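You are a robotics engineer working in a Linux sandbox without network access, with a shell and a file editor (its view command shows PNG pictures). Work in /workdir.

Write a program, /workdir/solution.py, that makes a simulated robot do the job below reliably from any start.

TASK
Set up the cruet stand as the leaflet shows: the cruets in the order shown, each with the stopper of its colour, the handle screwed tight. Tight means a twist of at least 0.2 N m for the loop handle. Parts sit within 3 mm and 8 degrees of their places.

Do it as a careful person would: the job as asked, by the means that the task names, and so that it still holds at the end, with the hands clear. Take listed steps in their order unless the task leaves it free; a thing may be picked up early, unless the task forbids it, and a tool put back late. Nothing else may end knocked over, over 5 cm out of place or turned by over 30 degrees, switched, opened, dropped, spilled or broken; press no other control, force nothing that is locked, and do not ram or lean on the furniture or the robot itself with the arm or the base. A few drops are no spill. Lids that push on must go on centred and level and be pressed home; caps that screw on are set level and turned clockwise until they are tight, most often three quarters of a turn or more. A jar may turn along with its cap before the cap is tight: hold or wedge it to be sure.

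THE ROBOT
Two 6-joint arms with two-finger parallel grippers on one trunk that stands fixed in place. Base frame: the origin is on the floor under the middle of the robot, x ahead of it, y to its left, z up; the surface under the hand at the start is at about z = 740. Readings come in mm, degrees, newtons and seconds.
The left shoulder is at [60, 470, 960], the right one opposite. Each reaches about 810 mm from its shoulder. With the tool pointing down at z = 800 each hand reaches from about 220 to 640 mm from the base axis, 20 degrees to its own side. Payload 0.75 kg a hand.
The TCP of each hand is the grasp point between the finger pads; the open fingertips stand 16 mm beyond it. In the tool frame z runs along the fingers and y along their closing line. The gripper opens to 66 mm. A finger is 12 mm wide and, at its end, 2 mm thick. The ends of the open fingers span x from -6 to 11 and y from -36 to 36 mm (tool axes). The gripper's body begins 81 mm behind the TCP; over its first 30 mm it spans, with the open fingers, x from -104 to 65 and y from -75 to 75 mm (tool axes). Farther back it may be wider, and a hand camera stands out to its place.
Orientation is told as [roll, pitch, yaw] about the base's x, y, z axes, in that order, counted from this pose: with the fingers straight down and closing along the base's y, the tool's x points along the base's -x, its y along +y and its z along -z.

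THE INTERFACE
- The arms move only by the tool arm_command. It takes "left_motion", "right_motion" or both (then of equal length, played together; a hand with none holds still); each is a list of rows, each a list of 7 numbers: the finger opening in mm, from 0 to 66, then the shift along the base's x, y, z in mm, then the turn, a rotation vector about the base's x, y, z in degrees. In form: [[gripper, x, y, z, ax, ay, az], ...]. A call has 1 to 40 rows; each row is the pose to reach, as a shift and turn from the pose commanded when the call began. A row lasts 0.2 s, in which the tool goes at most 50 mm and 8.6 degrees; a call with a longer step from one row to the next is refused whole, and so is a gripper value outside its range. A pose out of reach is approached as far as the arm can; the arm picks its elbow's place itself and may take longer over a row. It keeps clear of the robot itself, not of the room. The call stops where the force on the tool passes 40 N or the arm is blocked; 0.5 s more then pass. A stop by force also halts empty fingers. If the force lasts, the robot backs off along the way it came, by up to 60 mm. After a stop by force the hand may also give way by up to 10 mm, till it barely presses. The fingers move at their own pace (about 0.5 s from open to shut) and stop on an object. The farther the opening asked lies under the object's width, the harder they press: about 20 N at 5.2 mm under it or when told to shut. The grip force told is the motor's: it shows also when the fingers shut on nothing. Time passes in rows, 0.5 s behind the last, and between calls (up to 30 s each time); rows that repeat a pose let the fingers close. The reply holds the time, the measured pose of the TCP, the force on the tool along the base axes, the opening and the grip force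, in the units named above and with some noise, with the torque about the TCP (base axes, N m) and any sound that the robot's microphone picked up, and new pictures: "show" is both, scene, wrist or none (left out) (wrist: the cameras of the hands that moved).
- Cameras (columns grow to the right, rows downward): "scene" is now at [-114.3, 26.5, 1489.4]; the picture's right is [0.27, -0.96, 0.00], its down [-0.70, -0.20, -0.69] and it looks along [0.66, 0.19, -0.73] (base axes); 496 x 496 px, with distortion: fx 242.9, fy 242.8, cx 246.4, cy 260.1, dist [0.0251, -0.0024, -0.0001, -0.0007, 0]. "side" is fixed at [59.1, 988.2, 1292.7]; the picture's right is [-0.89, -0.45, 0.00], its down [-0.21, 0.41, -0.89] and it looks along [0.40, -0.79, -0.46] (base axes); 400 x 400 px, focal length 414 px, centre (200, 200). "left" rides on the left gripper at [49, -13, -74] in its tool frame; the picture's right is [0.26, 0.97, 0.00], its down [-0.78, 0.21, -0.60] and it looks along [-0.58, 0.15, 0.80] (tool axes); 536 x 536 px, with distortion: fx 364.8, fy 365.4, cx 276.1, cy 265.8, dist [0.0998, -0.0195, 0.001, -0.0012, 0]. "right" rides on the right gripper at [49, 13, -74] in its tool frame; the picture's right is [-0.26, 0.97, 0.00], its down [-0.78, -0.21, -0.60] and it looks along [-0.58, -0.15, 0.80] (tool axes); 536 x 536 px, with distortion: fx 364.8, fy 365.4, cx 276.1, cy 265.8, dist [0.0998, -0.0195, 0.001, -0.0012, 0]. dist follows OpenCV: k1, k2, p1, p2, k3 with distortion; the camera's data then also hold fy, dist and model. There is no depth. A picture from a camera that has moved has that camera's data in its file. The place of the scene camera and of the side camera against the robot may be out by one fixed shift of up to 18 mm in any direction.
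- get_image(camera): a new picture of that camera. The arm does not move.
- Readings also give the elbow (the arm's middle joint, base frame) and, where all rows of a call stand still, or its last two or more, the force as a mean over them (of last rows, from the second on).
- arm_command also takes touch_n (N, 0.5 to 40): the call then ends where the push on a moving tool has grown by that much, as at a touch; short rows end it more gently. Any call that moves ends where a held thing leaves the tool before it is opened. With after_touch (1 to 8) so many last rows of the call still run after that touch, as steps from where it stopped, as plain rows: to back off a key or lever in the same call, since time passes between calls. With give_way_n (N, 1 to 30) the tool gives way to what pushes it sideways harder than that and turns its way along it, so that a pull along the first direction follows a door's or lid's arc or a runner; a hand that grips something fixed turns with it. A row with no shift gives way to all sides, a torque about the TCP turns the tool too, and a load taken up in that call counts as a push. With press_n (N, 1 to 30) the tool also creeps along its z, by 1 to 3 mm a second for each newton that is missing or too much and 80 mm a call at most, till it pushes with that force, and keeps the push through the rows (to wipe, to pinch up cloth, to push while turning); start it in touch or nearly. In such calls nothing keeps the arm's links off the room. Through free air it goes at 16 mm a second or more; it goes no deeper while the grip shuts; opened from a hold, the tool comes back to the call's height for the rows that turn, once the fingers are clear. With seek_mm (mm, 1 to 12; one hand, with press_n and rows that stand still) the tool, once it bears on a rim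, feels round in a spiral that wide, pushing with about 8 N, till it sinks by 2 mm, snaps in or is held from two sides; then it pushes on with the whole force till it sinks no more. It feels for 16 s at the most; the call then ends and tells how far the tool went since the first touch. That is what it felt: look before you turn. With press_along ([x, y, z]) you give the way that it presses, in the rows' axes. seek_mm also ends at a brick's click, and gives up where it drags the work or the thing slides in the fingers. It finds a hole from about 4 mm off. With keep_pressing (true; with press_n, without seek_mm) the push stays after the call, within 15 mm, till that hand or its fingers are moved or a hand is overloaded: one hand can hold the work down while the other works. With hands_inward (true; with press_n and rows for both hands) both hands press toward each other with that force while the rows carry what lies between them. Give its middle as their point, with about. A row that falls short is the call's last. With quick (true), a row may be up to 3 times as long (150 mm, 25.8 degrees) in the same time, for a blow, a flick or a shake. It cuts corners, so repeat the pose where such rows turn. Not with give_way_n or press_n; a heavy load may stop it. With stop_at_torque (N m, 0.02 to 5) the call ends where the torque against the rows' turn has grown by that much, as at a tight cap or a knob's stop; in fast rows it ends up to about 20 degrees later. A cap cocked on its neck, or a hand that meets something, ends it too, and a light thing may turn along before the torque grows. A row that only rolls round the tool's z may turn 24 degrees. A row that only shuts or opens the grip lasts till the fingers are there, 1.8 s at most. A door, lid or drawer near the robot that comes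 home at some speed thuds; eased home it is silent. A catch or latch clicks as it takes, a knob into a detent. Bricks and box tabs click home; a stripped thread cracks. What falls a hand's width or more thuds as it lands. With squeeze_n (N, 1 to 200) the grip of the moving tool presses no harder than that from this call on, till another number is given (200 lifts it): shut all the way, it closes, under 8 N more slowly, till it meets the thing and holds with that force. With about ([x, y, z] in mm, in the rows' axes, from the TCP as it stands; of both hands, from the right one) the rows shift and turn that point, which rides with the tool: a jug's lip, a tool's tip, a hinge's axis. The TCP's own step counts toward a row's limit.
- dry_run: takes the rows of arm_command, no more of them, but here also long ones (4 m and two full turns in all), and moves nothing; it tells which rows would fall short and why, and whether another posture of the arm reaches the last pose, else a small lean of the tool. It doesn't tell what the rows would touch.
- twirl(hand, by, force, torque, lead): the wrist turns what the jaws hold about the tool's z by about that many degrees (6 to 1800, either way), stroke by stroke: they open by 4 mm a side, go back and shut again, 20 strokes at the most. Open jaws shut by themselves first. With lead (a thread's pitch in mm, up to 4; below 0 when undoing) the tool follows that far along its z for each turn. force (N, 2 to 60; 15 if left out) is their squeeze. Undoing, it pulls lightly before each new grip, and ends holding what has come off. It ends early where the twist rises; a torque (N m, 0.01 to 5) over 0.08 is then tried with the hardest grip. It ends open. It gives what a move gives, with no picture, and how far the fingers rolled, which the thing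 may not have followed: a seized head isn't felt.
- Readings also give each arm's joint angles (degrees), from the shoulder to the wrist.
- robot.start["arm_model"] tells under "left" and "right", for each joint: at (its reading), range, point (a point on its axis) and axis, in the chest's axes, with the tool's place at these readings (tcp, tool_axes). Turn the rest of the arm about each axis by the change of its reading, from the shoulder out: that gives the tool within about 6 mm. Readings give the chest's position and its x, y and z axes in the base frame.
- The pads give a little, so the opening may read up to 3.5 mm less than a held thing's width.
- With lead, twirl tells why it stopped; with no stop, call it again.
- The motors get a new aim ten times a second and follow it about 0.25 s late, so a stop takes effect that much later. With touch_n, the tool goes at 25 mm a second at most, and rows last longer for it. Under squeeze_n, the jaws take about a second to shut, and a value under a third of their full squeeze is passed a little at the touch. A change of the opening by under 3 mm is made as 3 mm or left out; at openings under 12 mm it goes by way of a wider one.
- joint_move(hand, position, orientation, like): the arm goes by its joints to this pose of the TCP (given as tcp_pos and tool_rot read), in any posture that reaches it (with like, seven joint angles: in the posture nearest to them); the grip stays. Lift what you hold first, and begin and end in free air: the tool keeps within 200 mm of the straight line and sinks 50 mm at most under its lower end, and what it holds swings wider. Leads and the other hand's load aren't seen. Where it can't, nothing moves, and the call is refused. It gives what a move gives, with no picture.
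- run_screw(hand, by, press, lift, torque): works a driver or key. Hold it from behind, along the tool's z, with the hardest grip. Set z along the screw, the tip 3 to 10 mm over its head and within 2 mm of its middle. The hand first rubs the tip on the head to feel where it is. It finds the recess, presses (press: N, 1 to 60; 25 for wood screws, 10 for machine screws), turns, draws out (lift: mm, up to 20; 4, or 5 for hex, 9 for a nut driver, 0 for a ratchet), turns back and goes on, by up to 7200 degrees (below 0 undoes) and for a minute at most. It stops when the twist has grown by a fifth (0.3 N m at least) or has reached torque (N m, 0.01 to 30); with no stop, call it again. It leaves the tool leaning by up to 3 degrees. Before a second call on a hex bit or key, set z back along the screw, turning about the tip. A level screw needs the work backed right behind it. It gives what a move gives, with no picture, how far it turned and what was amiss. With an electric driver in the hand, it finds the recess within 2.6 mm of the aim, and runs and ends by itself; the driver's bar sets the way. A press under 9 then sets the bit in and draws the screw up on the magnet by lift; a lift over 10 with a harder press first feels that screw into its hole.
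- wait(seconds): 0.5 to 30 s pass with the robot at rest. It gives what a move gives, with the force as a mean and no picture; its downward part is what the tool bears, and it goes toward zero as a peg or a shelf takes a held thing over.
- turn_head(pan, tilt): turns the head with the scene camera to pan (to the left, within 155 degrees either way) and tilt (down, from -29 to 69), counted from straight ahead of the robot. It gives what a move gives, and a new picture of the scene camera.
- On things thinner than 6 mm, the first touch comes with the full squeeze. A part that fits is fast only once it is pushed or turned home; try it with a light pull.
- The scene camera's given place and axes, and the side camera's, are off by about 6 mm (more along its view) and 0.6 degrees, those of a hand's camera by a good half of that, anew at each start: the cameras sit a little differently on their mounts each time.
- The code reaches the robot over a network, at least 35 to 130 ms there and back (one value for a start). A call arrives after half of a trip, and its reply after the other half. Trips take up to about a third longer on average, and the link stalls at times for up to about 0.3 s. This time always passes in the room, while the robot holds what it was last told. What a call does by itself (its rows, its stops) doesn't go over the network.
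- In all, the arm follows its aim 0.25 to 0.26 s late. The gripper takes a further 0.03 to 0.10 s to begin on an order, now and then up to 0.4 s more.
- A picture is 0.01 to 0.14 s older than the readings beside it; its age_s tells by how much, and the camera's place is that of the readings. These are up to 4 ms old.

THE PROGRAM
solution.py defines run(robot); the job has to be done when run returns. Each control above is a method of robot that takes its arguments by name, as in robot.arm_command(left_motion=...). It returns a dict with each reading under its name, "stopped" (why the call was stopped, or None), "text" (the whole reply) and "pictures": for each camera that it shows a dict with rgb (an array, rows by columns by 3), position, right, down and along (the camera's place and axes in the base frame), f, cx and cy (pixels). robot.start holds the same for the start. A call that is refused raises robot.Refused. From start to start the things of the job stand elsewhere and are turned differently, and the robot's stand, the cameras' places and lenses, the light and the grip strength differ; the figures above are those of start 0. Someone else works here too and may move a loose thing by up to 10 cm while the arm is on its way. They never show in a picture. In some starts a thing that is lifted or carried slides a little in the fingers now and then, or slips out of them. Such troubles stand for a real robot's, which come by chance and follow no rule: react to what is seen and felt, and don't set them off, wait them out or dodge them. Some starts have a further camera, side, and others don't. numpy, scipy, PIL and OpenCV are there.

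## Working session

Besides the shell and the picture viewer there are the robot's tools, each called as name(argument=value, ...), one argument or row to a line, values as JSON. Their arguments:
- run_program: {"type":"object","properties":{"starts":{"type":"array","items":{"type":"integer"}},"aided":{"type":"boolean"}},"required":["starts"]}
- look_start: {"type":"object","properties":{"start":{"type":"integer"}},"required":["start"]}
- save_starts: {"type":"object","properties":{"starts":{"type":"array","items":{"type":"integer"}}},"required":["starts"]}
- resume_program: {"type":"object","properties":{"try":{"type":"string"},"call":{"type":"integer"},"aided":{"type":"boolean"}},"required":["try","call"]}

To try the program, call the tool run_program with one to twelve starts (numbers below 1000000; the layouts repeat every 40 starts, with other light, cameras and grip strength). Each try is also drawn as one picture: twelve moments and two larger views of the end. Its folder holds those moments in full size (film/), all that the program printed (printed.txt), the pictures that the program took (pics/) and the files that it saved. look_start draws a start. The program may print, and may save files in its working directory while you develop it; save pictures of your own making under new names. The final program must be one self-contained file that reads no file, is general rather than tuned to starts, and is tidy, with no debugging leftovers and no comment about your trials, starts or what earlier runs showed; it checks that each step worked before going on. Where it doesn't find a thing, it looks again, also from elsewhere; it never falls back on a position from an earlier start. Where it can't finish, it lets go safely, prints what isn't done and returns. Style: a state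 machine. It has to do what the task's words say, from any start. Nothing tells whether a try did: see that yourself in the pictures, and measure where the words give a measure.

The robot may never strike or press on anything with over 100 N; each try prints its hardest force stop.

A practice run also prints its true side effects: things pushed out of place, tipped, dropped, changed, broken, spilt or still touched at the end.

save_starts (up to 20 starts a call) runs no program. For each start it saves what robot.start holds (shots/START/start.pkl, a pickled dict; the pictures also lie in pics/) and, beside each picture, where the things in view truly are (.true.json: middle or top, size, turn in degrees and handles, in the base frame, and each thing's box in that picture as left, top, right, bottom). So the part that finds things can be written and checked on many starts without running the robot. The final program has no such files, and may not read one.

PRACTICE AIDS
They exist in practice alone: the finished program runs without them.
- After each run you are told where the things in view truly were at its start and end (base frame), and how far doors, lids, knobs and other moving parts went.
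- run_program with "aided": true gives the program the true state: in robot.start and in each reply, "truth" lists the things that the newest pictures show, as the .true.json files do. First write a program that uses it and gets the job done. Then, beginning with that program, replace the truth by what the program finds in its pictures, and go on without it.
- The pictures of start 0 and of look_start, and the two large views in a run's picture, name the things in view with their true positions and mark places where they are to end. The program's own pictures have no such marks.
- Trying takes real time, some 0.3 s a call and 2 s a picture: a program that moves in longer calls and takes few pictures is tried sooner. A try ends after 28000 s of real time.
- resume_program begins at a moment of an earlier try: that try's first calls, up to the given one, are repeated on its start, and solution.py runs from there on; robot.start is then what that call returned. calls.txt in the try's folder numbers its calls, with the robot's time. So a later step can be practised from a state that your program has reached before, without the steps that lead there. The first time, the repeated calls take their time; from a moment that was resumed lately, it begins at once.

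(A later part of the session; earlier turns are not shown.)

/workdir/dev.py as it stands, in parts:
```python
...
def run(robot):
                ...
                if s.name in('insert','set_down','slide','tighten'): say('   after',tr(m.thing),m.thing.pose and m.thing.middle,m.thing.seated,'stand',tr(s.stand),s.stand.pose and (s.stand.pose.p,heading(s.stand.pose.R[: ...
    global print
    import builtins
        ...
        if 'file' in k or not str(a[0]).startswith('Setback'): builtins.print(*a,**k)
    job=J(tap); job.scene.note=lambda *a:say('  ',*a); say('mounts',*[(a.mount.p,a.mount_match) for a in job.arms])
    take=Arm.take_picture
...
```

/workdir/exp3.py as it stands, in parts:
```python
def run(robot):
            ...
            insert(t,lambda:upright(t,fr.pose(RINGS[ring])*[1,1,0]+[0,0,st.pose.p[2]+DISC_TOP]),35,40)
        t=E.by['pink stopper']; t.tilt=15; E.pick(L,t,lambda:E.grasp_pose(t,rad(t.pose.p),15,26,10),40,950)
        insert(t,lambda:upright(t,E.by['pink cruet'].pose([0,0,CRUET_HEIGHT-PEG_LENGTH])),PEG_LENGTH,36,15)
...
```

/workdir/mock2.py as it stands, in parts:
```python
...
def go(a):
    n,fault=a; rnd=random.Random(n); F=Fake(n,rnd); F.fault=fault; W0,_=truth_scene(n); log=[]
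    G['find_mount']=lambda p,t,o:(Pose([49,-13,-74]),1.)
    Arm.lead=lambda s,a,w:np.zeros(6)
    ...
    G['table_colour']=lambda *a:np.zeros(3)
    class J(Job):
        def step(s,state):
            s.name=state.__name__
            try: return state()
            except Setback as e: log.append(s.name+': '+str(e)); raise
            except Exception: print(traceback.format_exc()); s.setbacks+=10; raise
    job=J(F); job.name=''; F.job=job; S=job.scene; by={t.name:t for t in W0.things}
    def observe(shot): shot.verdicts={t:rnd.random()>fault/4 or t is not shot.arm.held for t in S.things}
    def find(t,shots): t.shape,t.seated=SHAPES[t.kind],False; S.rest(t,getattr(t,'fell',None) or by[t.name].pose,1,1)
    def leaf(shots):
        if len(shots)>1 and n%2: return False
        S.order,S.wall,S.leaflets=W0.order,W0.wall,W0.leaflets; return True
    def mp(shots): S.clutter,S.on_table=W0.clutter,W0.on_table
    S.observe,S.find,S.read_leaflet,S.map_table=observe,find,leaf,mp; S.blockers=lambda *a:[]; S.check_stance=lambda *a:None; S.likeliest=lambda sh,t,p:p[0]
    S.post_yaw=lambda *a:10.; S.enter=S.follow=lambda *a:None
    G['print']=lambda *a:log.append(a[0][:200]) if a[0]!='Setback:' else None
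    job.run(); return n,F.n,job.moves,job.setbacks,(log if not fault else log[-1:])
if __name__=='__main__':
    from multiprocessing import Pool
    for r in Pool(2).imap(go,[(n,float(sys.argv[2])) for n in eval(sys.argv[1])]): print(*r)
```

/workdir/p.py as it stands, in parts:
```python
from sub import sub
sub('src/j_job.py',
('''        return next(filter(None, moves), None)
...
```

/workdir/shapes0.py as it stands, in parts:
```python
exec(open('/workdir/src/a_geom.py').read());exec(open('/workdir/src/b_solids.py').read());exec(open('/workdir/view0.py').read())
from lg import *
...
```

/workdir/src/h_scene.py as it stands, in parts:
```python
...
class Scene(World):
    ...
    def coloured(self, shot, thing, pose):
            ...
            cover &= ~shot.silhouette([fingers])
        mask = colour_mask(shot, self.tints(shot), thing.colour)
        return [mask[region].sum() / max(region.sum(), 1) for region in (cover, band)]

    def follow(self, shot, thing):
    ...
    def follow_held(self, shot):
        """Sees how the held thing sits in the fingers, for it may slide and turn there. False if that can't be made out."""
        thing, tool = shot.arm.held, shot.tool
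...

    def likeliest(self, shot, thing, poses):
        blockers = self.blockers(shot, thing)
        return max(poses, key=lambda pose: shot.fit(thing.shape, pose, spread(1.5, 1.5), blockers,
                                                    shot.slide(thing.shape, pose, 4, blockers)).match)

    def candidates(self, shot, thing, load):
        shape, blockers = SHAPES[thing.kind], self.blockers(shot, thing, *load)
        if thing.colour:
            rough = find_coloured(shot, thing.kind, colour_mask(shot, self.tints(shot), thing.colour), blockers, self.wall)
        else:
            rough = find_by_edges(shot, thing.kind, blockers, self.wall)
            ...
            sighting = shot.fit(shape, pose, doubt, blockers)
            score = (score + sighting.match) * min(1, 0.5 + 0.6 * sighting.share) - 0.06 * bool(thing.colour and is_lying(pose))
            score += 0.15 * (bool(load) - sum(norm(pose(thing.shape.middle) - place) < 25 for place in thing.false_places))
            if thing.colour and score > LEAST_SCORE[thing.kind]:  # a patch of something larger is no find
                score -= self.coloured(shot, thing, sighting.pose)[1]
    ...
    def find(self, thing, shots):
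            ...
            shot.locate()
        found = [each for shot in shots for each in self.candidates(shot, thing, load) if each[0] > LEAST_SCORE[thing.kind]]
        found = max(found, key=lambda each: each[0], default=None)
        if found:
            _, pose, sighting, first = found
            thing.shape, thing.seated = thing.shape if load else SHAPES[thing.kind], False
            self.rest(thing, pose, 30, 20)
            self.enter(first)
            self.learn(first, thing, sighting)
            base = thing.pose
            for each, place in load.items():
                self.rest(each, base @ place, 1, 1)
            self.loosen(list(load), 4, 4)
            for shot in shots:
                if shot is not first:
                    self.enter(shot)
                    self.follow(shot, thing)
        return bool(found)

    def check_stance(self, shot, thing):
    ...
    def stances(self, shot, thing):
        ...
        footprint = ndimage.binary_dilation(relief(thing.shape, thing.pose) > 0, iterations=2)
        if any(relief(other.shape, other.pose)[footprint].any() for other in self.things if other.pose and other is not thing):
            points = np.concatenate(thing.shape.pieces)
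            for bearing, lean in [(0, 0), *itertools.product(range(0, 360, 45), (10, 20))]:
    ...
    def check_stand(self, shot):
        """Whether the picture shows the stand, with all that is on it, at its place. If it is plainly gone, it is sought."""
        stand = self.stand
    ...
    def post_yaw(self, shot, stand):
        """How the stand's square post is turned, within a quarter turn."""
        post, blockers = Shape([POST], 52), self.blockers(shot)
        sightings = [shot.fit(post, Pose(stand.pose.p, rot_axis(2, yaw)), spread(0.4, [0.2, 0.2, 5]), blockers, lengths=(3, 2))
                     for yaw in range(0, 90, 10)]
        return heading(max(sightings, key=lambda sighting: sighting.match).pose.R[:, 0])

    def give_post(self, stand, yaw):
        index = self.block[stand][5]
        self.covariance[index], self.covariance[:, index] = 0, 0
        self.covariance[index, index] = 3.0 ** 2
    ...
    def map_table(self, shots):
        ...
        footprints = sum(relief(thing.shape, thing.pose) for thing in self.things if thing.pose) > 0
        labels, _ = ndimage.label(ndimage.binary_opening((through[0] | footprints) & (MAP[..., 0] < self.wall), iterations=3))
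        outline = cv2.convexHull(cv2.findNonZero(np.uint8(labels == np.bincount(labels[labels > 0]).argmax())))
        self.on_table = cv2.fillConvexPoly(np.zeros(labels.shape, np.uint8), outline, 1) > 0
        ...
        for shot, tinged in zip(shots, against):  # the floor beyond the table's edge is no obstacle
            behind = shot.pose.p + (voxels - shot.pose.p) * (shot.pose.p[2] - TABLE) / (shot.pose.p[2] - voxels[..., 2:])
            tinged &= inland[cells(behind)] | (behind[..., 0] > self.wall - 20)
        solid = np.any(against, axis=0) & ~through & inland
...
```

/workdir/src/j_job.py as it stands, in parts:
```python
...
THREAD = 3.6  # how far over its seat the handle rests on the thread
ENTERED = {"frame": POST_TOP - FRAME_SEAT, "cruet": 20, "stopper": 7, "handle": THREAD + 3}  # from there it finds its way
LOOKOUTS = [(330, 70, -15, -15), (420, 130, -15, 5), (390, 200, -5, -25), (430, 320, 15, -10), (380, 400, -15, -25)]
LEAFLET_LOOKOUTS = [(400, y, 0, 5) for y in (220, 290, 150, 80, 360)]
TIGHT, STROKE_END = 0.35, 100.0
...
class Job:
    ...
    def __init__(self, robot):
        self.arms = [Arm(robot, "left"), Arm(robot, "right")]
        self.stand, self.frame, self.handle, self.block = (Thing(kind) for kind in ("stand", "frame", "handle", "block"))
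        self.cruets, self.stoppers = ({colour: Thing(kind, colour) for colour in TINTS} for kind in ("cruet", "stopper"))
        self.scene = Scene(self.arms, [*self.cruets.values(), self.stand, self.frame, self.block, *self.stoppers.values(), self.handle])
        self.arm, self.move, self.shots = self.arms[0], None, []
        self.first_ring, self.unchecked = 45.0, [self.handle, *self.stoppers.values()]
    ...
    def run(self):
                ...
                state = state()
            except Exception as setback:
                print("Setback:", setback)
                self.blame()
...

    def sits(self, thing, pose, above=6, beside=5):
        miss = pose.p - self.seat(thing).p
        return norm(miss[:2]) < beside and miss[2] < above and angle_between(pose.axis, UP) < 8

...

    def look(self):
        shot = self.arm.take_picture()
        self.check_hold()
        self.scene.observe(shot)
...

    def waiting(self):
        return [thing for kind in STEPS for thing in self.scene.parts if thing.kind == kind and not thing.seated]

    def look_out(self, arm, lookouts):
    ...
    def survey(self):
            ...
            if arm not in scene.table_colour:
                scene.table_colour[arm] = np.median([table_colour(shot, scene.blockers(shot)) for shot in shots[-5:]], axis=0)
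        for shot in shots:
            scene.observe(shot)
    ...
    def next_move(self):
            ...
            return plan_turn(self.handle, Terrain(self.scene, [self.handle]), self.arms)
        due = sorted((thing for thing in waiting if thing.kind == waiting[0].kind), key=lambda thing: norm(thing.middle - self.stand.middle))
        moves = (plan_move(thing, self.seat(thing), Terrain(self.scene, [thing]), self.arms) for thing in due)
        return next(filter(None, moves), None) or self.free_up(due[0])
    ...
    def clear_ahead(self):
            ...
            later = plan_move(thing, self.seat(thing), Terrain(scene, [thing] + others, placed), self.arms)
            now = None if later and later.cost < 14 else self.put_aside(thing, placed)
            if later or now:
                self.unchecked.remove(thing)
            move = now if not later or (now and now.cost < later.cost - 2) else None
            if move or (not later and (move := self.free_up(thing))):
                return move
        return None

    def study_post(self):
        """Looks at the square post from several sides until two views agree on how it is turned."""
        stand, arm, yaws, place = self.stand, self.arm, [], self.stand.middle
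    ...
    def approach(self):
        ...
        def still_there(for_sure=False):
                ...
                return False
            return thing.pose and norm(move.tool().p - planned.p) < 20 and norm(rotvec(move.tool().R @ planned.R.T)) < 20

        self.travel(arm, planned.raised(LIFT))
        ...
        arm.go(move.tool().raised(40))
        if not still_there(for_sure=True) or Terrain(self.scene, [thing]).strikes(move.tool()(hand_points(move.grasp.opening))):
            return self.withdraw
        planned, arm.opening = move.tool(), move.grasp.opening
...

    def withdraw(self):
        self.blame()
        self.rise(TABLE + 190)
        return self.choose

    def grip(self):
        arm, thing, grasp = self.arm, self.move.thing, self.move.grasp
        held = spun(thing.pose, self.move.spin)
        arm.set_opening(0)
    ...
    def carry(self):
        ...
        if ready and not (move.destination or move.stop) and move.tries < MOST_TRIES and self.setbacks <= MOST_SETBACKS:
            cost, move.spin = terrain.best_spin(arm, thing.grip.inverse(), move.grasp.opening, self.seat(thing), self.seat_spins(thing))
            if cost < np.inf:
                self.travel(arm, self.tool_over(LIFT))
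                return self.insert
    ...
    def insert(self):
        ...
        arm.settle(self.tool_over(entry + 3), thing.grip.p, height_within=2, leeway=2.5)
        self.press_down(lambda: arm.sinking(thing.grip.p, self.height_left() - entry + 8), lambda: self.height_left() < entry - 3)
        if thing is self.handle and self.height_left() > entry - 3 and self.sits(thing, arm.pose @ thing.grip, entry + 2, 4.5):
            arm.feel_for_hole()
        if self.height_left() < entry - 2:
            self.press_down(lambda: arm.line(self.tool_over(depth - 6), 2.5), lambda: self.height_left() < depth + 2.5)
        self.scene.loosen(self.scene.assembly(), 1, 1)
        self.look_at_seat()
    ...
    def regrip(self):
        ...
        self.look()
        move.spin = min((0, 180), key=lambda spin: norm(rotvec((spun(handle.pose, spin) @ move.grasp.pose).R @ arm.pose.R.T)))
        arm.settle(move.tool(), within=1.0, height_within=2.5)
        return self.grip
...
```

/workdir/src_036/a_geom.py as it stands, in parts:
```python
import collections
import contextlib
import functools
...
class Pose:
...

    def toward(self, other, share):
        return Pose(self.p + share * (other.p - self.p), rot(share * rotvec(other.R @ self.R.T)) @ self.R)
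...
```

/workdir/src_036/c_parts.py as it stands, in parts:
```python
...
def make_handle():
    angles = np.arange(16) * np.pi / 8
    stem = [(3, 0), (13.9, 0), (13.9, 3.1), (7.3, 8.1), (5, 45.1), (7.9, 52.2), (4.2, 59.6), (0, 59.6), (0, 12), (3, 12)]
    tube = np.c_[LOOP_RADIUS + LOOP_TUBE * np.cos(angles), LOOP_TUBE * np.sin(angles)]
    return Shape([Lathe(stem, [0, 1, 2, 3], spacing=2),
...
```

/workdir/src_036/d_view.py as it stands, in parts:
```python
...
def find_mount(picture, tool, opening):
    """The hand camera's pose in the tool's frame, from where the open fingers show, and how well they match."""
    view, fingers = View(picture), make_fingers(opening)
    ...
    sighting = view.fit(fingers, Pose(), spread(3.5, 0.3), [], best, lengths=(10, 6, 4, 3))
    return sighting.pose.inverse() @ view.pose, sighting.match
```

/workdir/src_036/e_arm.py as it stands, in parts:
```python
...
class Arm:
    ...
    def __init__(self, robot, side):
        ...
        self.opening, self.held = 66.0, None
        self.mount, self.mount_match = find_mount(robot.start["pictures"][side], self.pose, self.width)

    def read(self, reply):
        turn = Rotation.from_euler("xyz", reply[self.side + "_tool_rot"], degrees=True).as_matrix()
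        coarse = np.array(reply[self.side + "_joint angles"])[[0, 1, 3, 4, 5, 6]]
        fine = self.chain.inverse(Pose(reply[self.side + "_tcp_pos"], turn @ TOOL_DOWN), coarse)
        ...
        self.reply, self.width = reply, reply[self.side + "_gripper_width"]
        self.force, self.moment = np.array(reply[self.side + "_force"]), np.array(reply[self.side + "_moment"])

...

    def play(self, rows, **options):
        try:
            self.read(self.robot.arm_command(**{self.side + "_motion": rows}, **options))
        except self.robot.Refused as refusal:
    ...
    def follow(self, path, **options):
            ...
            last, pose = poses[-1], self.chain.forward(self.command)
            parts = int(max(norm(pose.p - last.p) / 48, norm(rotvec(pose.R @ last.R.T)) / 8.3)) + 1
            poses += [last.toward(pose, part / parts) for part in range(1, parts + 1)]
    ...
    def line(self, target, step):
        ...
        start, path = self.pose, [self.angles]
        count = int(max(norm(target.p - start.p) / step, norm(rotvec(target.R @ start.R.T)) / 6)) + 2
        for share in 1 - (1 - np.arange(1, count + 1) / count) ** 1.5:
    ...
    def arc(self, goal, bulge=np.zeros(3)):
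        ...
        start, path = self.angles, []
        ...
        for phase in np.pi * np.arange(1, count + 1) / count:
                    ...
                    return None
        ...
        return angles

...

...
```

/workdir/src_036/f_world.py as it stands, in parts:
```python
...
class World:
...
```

```bash
cd /workdir && python3 - <<'E'
from sub import sub
sub('src/a_geom.py',('import collections\n','''"""Sets up the cruet stand: frame on the post, cruets in the leaflet's order, stoppers, and the handle screwed tight.

The hand cameras find the parts by fitting models of them to the pictures, and a Kalman filter learns the arms' errors
from the same sightings. A planner picks the hand, the grasp and any stops on the table. Job is the state machine:

    survey -> choose -> approach -> grip -> carry -> insert -> choose -> ... -> inspect -> finish
                        (the stand)    `-> slide    `-> set_down     `-> screw <-> regrip, tighten

A state that finds its step has not worked raises Setback, which leads to recover and a fresh look.
Lengths are in mm and angles in degrees.
"""
import collections
'''))
sub('src/c_parts.py',('(4.2, 59.6), (0, 59.6), (0, 12), (3, 12)]','(4.2, 59.6), (0, 59.6),\n            (0, 12), (3, 12)]'))
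sub('src/d_view.py',('''from where the open fingers show, and how well they match."""''','''from where the open fingers show."""'''),
('''    return sighting.pose.inverse() @ view.pose, sighting.match''','''    return sighting.pose.inverse() @ view.pose'''))
sub('src/e_arm.py',
('self.mount, self.mount_match = find_mount','self.mount = find_mount'),
('''        self.force, self.moment = np.array(reply[self.side + "_force"]), np.array(reply[self.side + "_moment"])''','''        self.moment = np.array(reply[self.side + "_moment"])'''),
('''        count = int(max((norm(self.chain.forward(goal).p - self.pose.p) + 2 * norm(bulge)) / 32, abs(goal - start).max() / 5.5)) + 3
''','''        length = norm(self.chain.forward(goal).p - self.pose.p) + 2 * norm(bulge)
        count = int(max(length / 32, abs(goal - start).max() / 5.5)) + 3
'''),
('''                if angles is None or angles[4] < 12 or (angles < JOINT_LOW + 4).any() or (angles > JOINT_HIGH - 4).any():''',
'''                if angles is None or angles[4] < 12 or ((angles < JOINT_LOW + 4) | (angles > JOINT_HIGH - 4)).any():'''),
('''            angles[joints] += np.linalg.solve(rates @ rates.T + 0.01 * np.eye(len(joints)), rates @ (goal - pose(point))[ways])
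''','''            miss = (goal - pose(point))[ways]
            angles[joints] += np.linalg.solve(rates @ rates.T + 0.01 * np.eye(len(joints)), rates @ miss)
'''),
('''"""Joint angles that lower a point of the tool with the wrist at rest, so that it can't stray while the shoulder sticks."""''',
'''"""Joint angles that lower a point of the tool with the wrist at rest, so that the point strays the least."""'''),
('''    def feel_for_hole(self):
''','''    def feel_for_hole(self):
        """Feels round with the held thing until it sinks in."""
'''),
('''    def play(self, rows, **options):
''','''    def play(self, rows, **options):
        """One call of arm_command. Tells why it was stopped, if it was."""
'''),
('''    def read(self, reply):
''','''    def read(self, reply):
        """Takes in a reply. The tool's pose gives the joint angles more finely than they are told."""
'''))
sub('src/f_world.py',('''        self.covariance = np.diag(np.r_[np.tile(np.r_[JOINT_OFFSETS, LOCAL_ERRORS], len(arms)), np.ones(6 * len(things))] ** 2)
''','''        arm_errors = np.tile(np.r_[JOINT_OFFSETS, LOCAL_ERRORS], len(arms))
        self.covariance = np.diag(np.r_[arm_errors, np.ones(6 * len(things))] ** 2)
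'''))
sub('src/g_find.py',('''    return np.median(view.sample(log_colours(view), view.project(points[view.clear(points, blockers)])[None])[0], axis=0)
''','''    pixels = view.project(points[view.clear(points, blockers)])
    return np.median(view.sample(log_colours(view), pixels[None])[0], axis=0)
'''))
sub('src/h_scene.py',
('''"""Sees how the held thing sits in the fingers, for it may slide and turn there. False if that can't be made out."""''',
'''"""Sees how the held thing sits in the fingers, for it may slide there. False if that can't be made out."""'''),
('''    def likeliest(self, shot, thing, poses):
''','''    def likeliest(self, shot, thing, poses):
        """The one of these poses that the picture bears out best."""
'''),
('''    def candidates(self, shot, thing, load):
''','''    def candidates(self, shot, thing, load):
        """Places in a picture where a thing may be, each as (score, rough pose, sighting, picture)."""
'''),
('''            rough = find_coloured(shot, thing.kind, colour_mask(shot, self.tints(shot), thing.colour), blockers, self.wall)
''','''            mask = colour_mask(shot, self.tints(shot), thing.colour)
            rough = find_coloured(shot, thing.kind, mask, blockers, self.wall)
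'''),
('''            score = (score + sighting.match) * min(1, 0.5 + 0.6 * sighting.share) - 0.06 * bool(thing.colour and is_lying(pose))
            score += 0.15 * (bool(load) - sum(norm(pose(thing.shape.middle) - place) < 25 for place in thing.false_places))
''','''            letdowns = sum(norm(pose(thing.shape.middle) - place) < 25 for place in thing.false_places)
            score = (score + sighting.match) * min(1, 0.5 + 0.6 * sighting.share)
            score += 0.15 * (bool(load) - letdowns) - 0.06 * bool(thing.colour and is_lying(pose))
'''),
('''        found = [each for shot in shots for each in self.candidates(shot, thing, load) if each[0] > LEAST_SCORE[thing.kind]]
        found = max(found, key=lambda each: each[0], default=None)
        if found:
            _, pose, sighting, first = found
            thing.shape, thing.seated = thing.shape if load else SHAPES[thing.kind], False
            self.rest(thing, pose, 30, 20)
            self.enter(first)
            self.learn(first, thing, sighting)
            base = thing.pose
            for each, place in load.items():
                self.rest(each, base @ place, 1, 1)
            self.loosen(list(load), 4, 4)
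            for shot in shots:
                if shot is not first:
                    self.enter(shot)
                    self.follow(shot, thing)
        return bool(found)
''','''        found = [each for shot in shots for each in self.candidates(shot, thing, load)]
        score, pose, sighting, first = max(found, key=lambda each: each[0], default=(0, None, None, None))
        if score <= LEAST_SCORE[thing.kind]:
            return False
        thing.shape, thing.seated = thing.shape if load else SHAPES[thing.kind], False
        self.rest(thing, pose, 30, 20)
        self.enter(first)
        self.learn(first, thing, sighting)
        base = thing.pose
        for each, place in load.items():
            self.rest(each, base @ place, 1, 1)
        self.loosen(list(load), 4, 4)
        for shot in shots:
            if shot is not first:
                self.enter(shot)
                self.follow(shot, thing)
        return True
'''),
('''        if any(relief(other.shape, other.pose)[footprint].any() for other in self.things if other.pose and other is not thing):
''','''        others = [other for other in self.things if other.pose and other is not thing]
        if any(relief(other.shape, other.pose)[footprint].any() for other in others):
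'''),
('''"""Whether the picture shows the stand, with all that is on it, at its place. If it is plainly gone, it is sought."""''',
'''"""Whether the picture shows the stand and all on it at its place. If it is plainly gone, it is sought."""'''),
('''        post, blockers = Shape([POST], 52), self.blockers(shot)
        sightings = [shot.fit(post, Pose(stand.pose.p, rot_axis(2, yaw)), spread(0.4, [0.2, 0.2, 5]), blockers, lengths=(3, 2))
''','''        post, doubt, blockers = Shape([POST], 52), spread(0.4, [0.2, 0.2, 5]), self.blockers(shot)
        sightings = [shot.fit(post, Pose(stand.pose.p, rot_axis(2, yaw)), doubt, blockers, lengths=(3, 2))
'''),
('''    def give_post(self, stand, yaw):
''','''    def give_post(self, stand, yaw):
        """From now on the stand's model has its square post, turned by yaw."""
'''),
('''        labels, _ = ndimage.label(ndimage.binary_opening((through[0] | footprints) & (MAP[..., 0] < self.wall), iterations=3))
''','''        top = (through[0] | footprints) & (MAP[..., 0] < self.wall)
        labels, _ = ndimage.label(ndimage.binary_opening(top, iterations=3))
'''),
('''            behind = shot.pose.p + (voxels - shot.pose.p) * (shot.pose.p[2] - TABLE) / (shot.pose.p[2] - voxels[..., 2:])
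''','''            eye = shot.pose.p
            behind = eye + (voxels - eye) * (eye[2] - TABLE) / (eye[2] - voxels[..., 2:])
'''))
sub('src/i_plan.py',
('''    finger = np.r_[lattice((-1, 9, 0, 2), (-24, 24, 5, 27), 16, -45), lattice((-24, 24, 5, 40), (-24, 24, 5, 40), -45, -81)]
    finger = finger + [0, opening / 2, 0]
''','''    wedge = lattice((-1, 9, 0, 2), (-24, 24, 5, 27), 16, -45)
    finger = np.r_[wedge, lattice((-24, 24, 5, 40), (-24, 24, 5, 40), -45, -81)] + [0, opening / 2, 0]
'''),
('''        self.height, self.width, self.opening, self.pitch, self.skew, self.aligns = height, width, opening, pitch, 0, True
''','''        self.height, self.width, self.opening, self.pitch = height, width, opening, pitch
        self.skew, self.aligns = 0, True
'''),
('''"""Turns the grasp about the vertical for a lying part. All but a stopper swing into line as the fingers close."""''',
'''"""Turns the grasp about the vertical for a lying part. All but a stopper swing into line in the grip."""'''),
('''        self.pose = self.pose.turned(rot(skew * rot_axis(1, -LYING[kind][0] * np.sign(self.pitch)) @ UP), UP * self.height)
''','''        vertical = rot_axis(1, -LYING[kind][0] * np.sign(self.pitch)) @ UP
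        self.pose = self.pose.turned(rot(skew * vertical), UP * self.height)
'''),
('''        self.thing, self.arm, self.grasp, self.spin, self.destination, self.cost = thing, arm, grasp, spin, destination, cost
''','''        self.thing, self.arm, self.grasp, self.spin = thing, arm, grasp, spin
        self.destination, self.cost = destination, cost
'''),
('''    others = [(thing, MAP[relief(thing.shape, thing.pose) > 0, :2]) for thing in scene.parts if thing.pose and thing is not stand]
''','''    others = [(thing, MAP[relief(thing.shape, thing.pose) > 0, :2])
              for thing in scene.parts if thing.pose and thing is not stand]
'''),
('''    def grown(self, margin):
''','''    def grown(self, margin):
        """The heights with a margin above and around everything."""
'''),
('''    def strikes(self, points):
''','''    def strikes(self, points):
        """Whether these points of a hand would be inside something."""
'''),
('''    def fits(self, width):
''','''    def fits(self, width):
        """Whether the shut fingers read as they should on the part."""
'''))
sub('src/j_job.py',
('''ENTERED = {"frame": POST_TOP - FRAME_SEAT, "cruet": 20, "stopper": 7, "handle": THREAD + 3}  # from there it finds its way
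''','''ENTERED = {"frame": POST_TOP - FRAME_SEAT, "cruet": 20, "stopper": 7,
           "handle": THREAD + 3}  # from so far over its seat a part finds its own way
'''),
('''        self.stand, self.frame, self.handle, self.block = (Thing(kind) for kind in ("stand", "frame", "handle", "block"))
        self.cruets, self.stoppers = ({colour: Thing(kind, colour) for colour in TINTS} for kind in ("cruet", "stopper"))
        self.scene = Scene(self.arms, [*self.cruets.values(), self.stand, self.frame, self.block, *self.stoppers.values(), self.handle])
''','''        self.stand, self.frame, self.handle, self.block = map(Thing, ("stand", "frame", "handle", "block"))
        self.cruets = {colour: Thing("cruet", colour) for colour in TINTS}
        self.stoppers = {colour: Thing("stopper", colour) for colour in TINTS}
        self.scene = Scene(self.arms, [*self.cruets.values(), self.stand, self.frame, self.block,
                                       *self.stoppers.values(), self.handle])
'''),
('''            except Exception as setback:
''','''            except Exception as setback:  # whatever went wrong, the hands have to come clear
'''),
('''                scene.table_colour[arm] = np.median([table_colour(shot, scene.blockers(shot)) for shot in shots[-5:]], axis=0)
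''','''                colours = [table_colour(shot, scene.blockers(shot)) for shot in shots if shot.arm is arm]
                scene.table_colour[arm] = np.median(colours, axis=0)
'''),
('''        due = sorted((thing for thing in waiting if thing.kind == waiting[0].kind), key=lambda thing: norm(thing.middle - self.stand.middle))
''','''        due = [thing for thing in waiting if thing.kind == waiting[0].kind]
        due.sort(key=lambda thing: norm(thing.middle - self.stand.middle))
'''),
('''            return thing.pose and norm(move.tool().p - planned.p) < 20 and norm(rotvec(move.tool().R @ planned.R.T)) < 20
''','''            return thing.pose and norm(move.tool().p - planned.p) < 20 and move.tool().angle_to(planned) < 20

        def blocked():
            return Terrain(self.scene, [thing]).strikes(move.tool()(hand_points(move.grasp.opening)))
'''),
('''        if not still_there(for_sure=True) or Terrain(self.scene, [thing]).strikes(move.tool()(hand_points(move.grasp.opening))):
''','''        if not still_there(for_sure=True) or blocked():
'''),
('''            cost, move.spin = terrain.best_spin(arm, thing.grip.inverse(), move.grasp.opening, self.seat(thing), self.seat_spins(thing))
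''','''            cost, move.spin = terrain.best_spin(arm, thing.grip.inverse(), move.grasp.opening,
                                                self.seat(thing), self.seat_spins(thing))
'''),
('''        self.press_down(lambda: arm.sinking(thing.grip.p, self.height_left() - entry + 8), lambda: self.height_left() < entry - 3)
        if thing is self.handle and self.height_left() > entry - 3 and self.sits(thing, arm.pose @ thing.grip, entry + 2, 4.5):
            arm.feel_for_hole()
''','''        self.press_down(lambda: arm.sinking(thing.grip.p, self.height_left() - entry + 8),
                        lambda: self.height_left() < entry - 3)
        on_rim = self.height_left() > entry - 3 and self.sits(thing, arm.pose @ thing.grip, entry + 2, 4.5)
        if on_rim and thing is self.handle:
            arm.feel_for_hole()
'''),
('''        move.spin = min((0, 180), key=lambda spin: norm(rotvec((spun(handle.pose, spin) @ move.grasp.pose).R @ arm.pose.R.T)))
''','''        move.spin = min((0, 180), key=lambda spin: arm.pose.angle_to(spun(handle.pose, spin) @ move.grasp.pose))
'''),
('''            now = None if later and later.cost < 14 else self.put_aside(thing, placed)
            if later or now:
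                self.unchecked.remove(thing)
            move = now if not later or (now and now.cost < later.cost - 2) else None
            if move or (not later and (move := self.free_up(thing))):
                return move
        return None
''','''            now = None if later and later.cost < 14 else self.put_aside(thing, placed)
            if later or now:
                self.unchecked.remove(thing)
                move = now if now and (not later or now.cost < later.cost - 2) else None
            else:
                move = self.free_up(thing)
            if move:
                return move
        return None
'''),
('''    def withdraw(self):
''','''    def withdraw(self):
        """Draws the open hand back from a hold that did not line up."""
'''),
('''    def grip(self):
''','''    def grip(self):
        """Shuts the fingers, checks their width, and lifts the thing to see how it sits in them."""
'''),
('''    def sits(self, thing, pose, above=6, beside=5):
''','''    def sits(self, thing, pose, above=6, beside=5):
        """Whether a part at this pose is upright and no farther from its seat than that."""
'''),
('''    def look(self):
''','''    def look(self):
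        """Takes a picture with the working hand and learns from it."""
'''),
('''    def waiting(self):
''','''    def waiting(self):
        """The parts that are not in place yet, in the order of the leaflet's steps."""
'''))
sub('src/a_geom.py',('''    def toward(self, other, share):''','''    def angle_to(self, other):
        return norm(rotvec(other.R @ self.R.T))

    def toward(self, other, share):'''))
sub('src/e_arm.py',('norm(rotvec(pose.R @ last.R.T)) / 8.3','last.angle_to(pose) / 8.3'),('norm(rotvec(target.R @ start.R.T)) / 6','start.angle_to(target) / 6'),('norm(rotvec(target.R @ self.pose.R.T)) > 1.5','self.pose.angle_to(target) > 1.5'))
E
awk 'length>120{print FILENAME":"FNR": "$0}' src/*.py; cat sm.sh; grep -n "self.load\b" src/*.py
```

```text
#!/bin/bash
# sm.sh RUNPREFIX : the notable lines of each trace
for d in runs/$1_*; do echo "#### $d"; grep -E "SETBACK|CRASH|lost|missed|-- withdraw|-- survey" $d/trace.txt | tail -n +2 | cut -c1-${W:-130}; done
src/h_scene.py:15:        self.stand, self.load = next(thing for thing in things if thing.kind == "stand"), {}
src/h_scene.py:105:        load = self.load if thing is self.stand and len(self.load) > 1 else {}
src/h_scene.py:167:            self.load = load
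```

```bash
cd /workdir && python3 - <<'E'
s=open('dev.py').read()
old=s[s.index("    class J(Job):"):s.index("    global print")]
new='''    class J(Job):
        def step(s,name,state):
            m=s.move; s.name=name
            if s.name=='approach': say('== MOVE',m.thing,m.arm.side,m.grasp.pitch,m.spin,'cost',m.cost,'from',m.thing.middle,'lying' if is_lying(m.thing.pose) else '','to',m.destination and m.destination.p,m.destination and is_lying(m.destination),tr(m.thing))
            elif s.name!='choose': say('--',s.name,tr(m.thing) if m else '')
            if name=='grip': say('   grip',m.thing,s.arm.pose.inverse()(m.tool().p))
            try: return state(s)
            except Setback as e: say('!! SETBACK',e); raise
            except Exception: say('!! CRASH'); print(traceback.format_exc(),file=out); s.crashes=getattr(s,'crashes',0)+1; s.setbacks+=10*(s.crashes>2); print('CRASH',traceback.format_exc()[-150:]); raise
            finally:
                if s.name in('insert','set_down','slide','tighten'): say('   after',tr(m.thing),m.thing.pose and m.thing.middle,m.thing.seated,'stand',tr(s.stand),s.stand.pose and (s.stand.pose.p,heading(s.stand.pose.R[:,0])))
        def press_down(s,*a):
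            t=s.arm.held; off=lambda:(s.arm.pose@t.grip).p-s.seat(t).p
            b=off() if s.name=='insert' else None
            Job.press_down(s,*a)
            if b is not None: say('   press',t,b,off())
        def turn_handle(s,*a,**k):
            r=Job.turn_handle(s,*a,**k); say('   turn',s.turned,bool(r),s.twist(),s.arm.width); return r
    for name in 'survey choose study_post approach withdraw grip slide carry set_down insert screw regrip tighten inspect recover finish'.split():
        setattr(J,name,lambda s,name=name:s.step(name,getattr(Job,name)))
    def wrap_(cls,name,after):
        f=getattr(cls,name)
        def g(*a,**k):
            before=[(x.pose,x.grip) for x in a if isinstance(x,Thing)]; r=f(*a,**k); after(r,before,*a); return r
        setattr(cls,name,g)
    wrap_(Scene,'find',lambda r,b,sc,t,shots:say('   find',t,r and (t.pose.p,is_lying(t.pose))))
    wrap_(Scene,'seek',lambda r,b,sc,shot,t:say('   sought' if t.pose else '   lost',t))
    wrap_(Scene,'follow',lambda r,b,sc,shot,t:r is False and norm(t.middle-shot.pose.p)<300 and say('   missed',t))
    wrap_(Scene,'follow_held',lambda r,b,sc,shot:r or say('   missed held',shot.arm.held))
    wrap_(Scene,'check_stance',lambda r,b,sc,shot,t:b[0][0] is not t.pose and say('   stance',t,angle_between(t.pose.axis,UP),t.pose.p))
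    wrap_(Arm,'feel_for_hole',lambda r,b,arm:say('   felt',arm.pose.p))
'''
s=s.replace(old,new).replace("job.scene.note=lambda *a:say('  ',*a); say('mounts',*[(a.mount.p,a.mount_match) for a in job.arms])","say('mounts',*[a.mount.p for a in job.arms])")
open('dev.py','w').write(s)
s=open('mock2.py').read()
s=s.replace('''        def step(s,state):
            s.name=state.__name__
            try: return state()''','''        def step(s,name):
            s.name=name
            try: return getattr(Job,name)(s)''').replace("    job=J(F);","    for name in 'survey choose study_post approach withdraw grip slide carry set_down insert screw regrip tighten inspect recover finish'.split(): setattr(J,name,lambda s,name=name:s.step(name))\n    job=J(F);").replace("lambda p,t,o:(Pose([49,-13,-74]),1.)","lambda p,t,o:Pose([49,-13,-74])")
open('mock2.py','w').write(s)
E
sed -i 's/lost|missed|/lost|sought|felt|/' sm.sh
python3 mock2.py "[4,5]" 0 2>&1 | grep -v -i -e gimbal -e "self.read" | tail -5 | cut -c1-300; python3 mock2.py "[7,9]" 0.1 2>&1 | grep -v -i -e gimbal -e "self.read"| tail -8 | cut -c1-300
cat > t53.py <<'E'
# find() offline on the first survey of a run
from vw import *
for run in sys.argv[1:]:
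    G=LOG(run); prev=next(d for d in G['views'] if len(d['poses'])>=11)
    sc,shot,things=rebuild(G,G['views'][9],prev); shots=[]
    for d in G['views'][5:10]:
        a=shot.arm; a.reading=d['q']; shots.append(Shot(a,picture(G,d)))
    for n in('green stopper','green cruet','pink stopper'):
        t=things[n]; t.pose=None; print(run,n,sc.find(t,shots),t.pose and t.middle.round(),prev['truth'][n]['centre'])
E
python3 t53.py 036_start32 036_start36; ./build.sh dev.py
```

```text
4 420 15 0 ['The cruet stand is set up.']
5 514 19 0 ['The cruet stand is set up.']
7 849 42 21 ['The cruet stand is set up.']
9 672 32 15 ['The cruet stand is set up.']
036_start32 green stopper True [ 542. -104.  760.] [545.0, -93.0, 759.0]
036_start32 green cruet True [459. -39. 790.] [459.0, -32.0, 785.0]
036_start32 pink stopper True [362. -28. 750.] [361.0, -20.0, 751.0]
036_start36 green stopper True [ 535. -196.  760.] [528.0, -185.0, 759.0]
036_start36 green cruet True [555. -68. 790.] [554.0, -65.0, 785.0]
036_start36 pink stopper True [571.  -6. 760.] [569.0, -1.0, 759.0]
```

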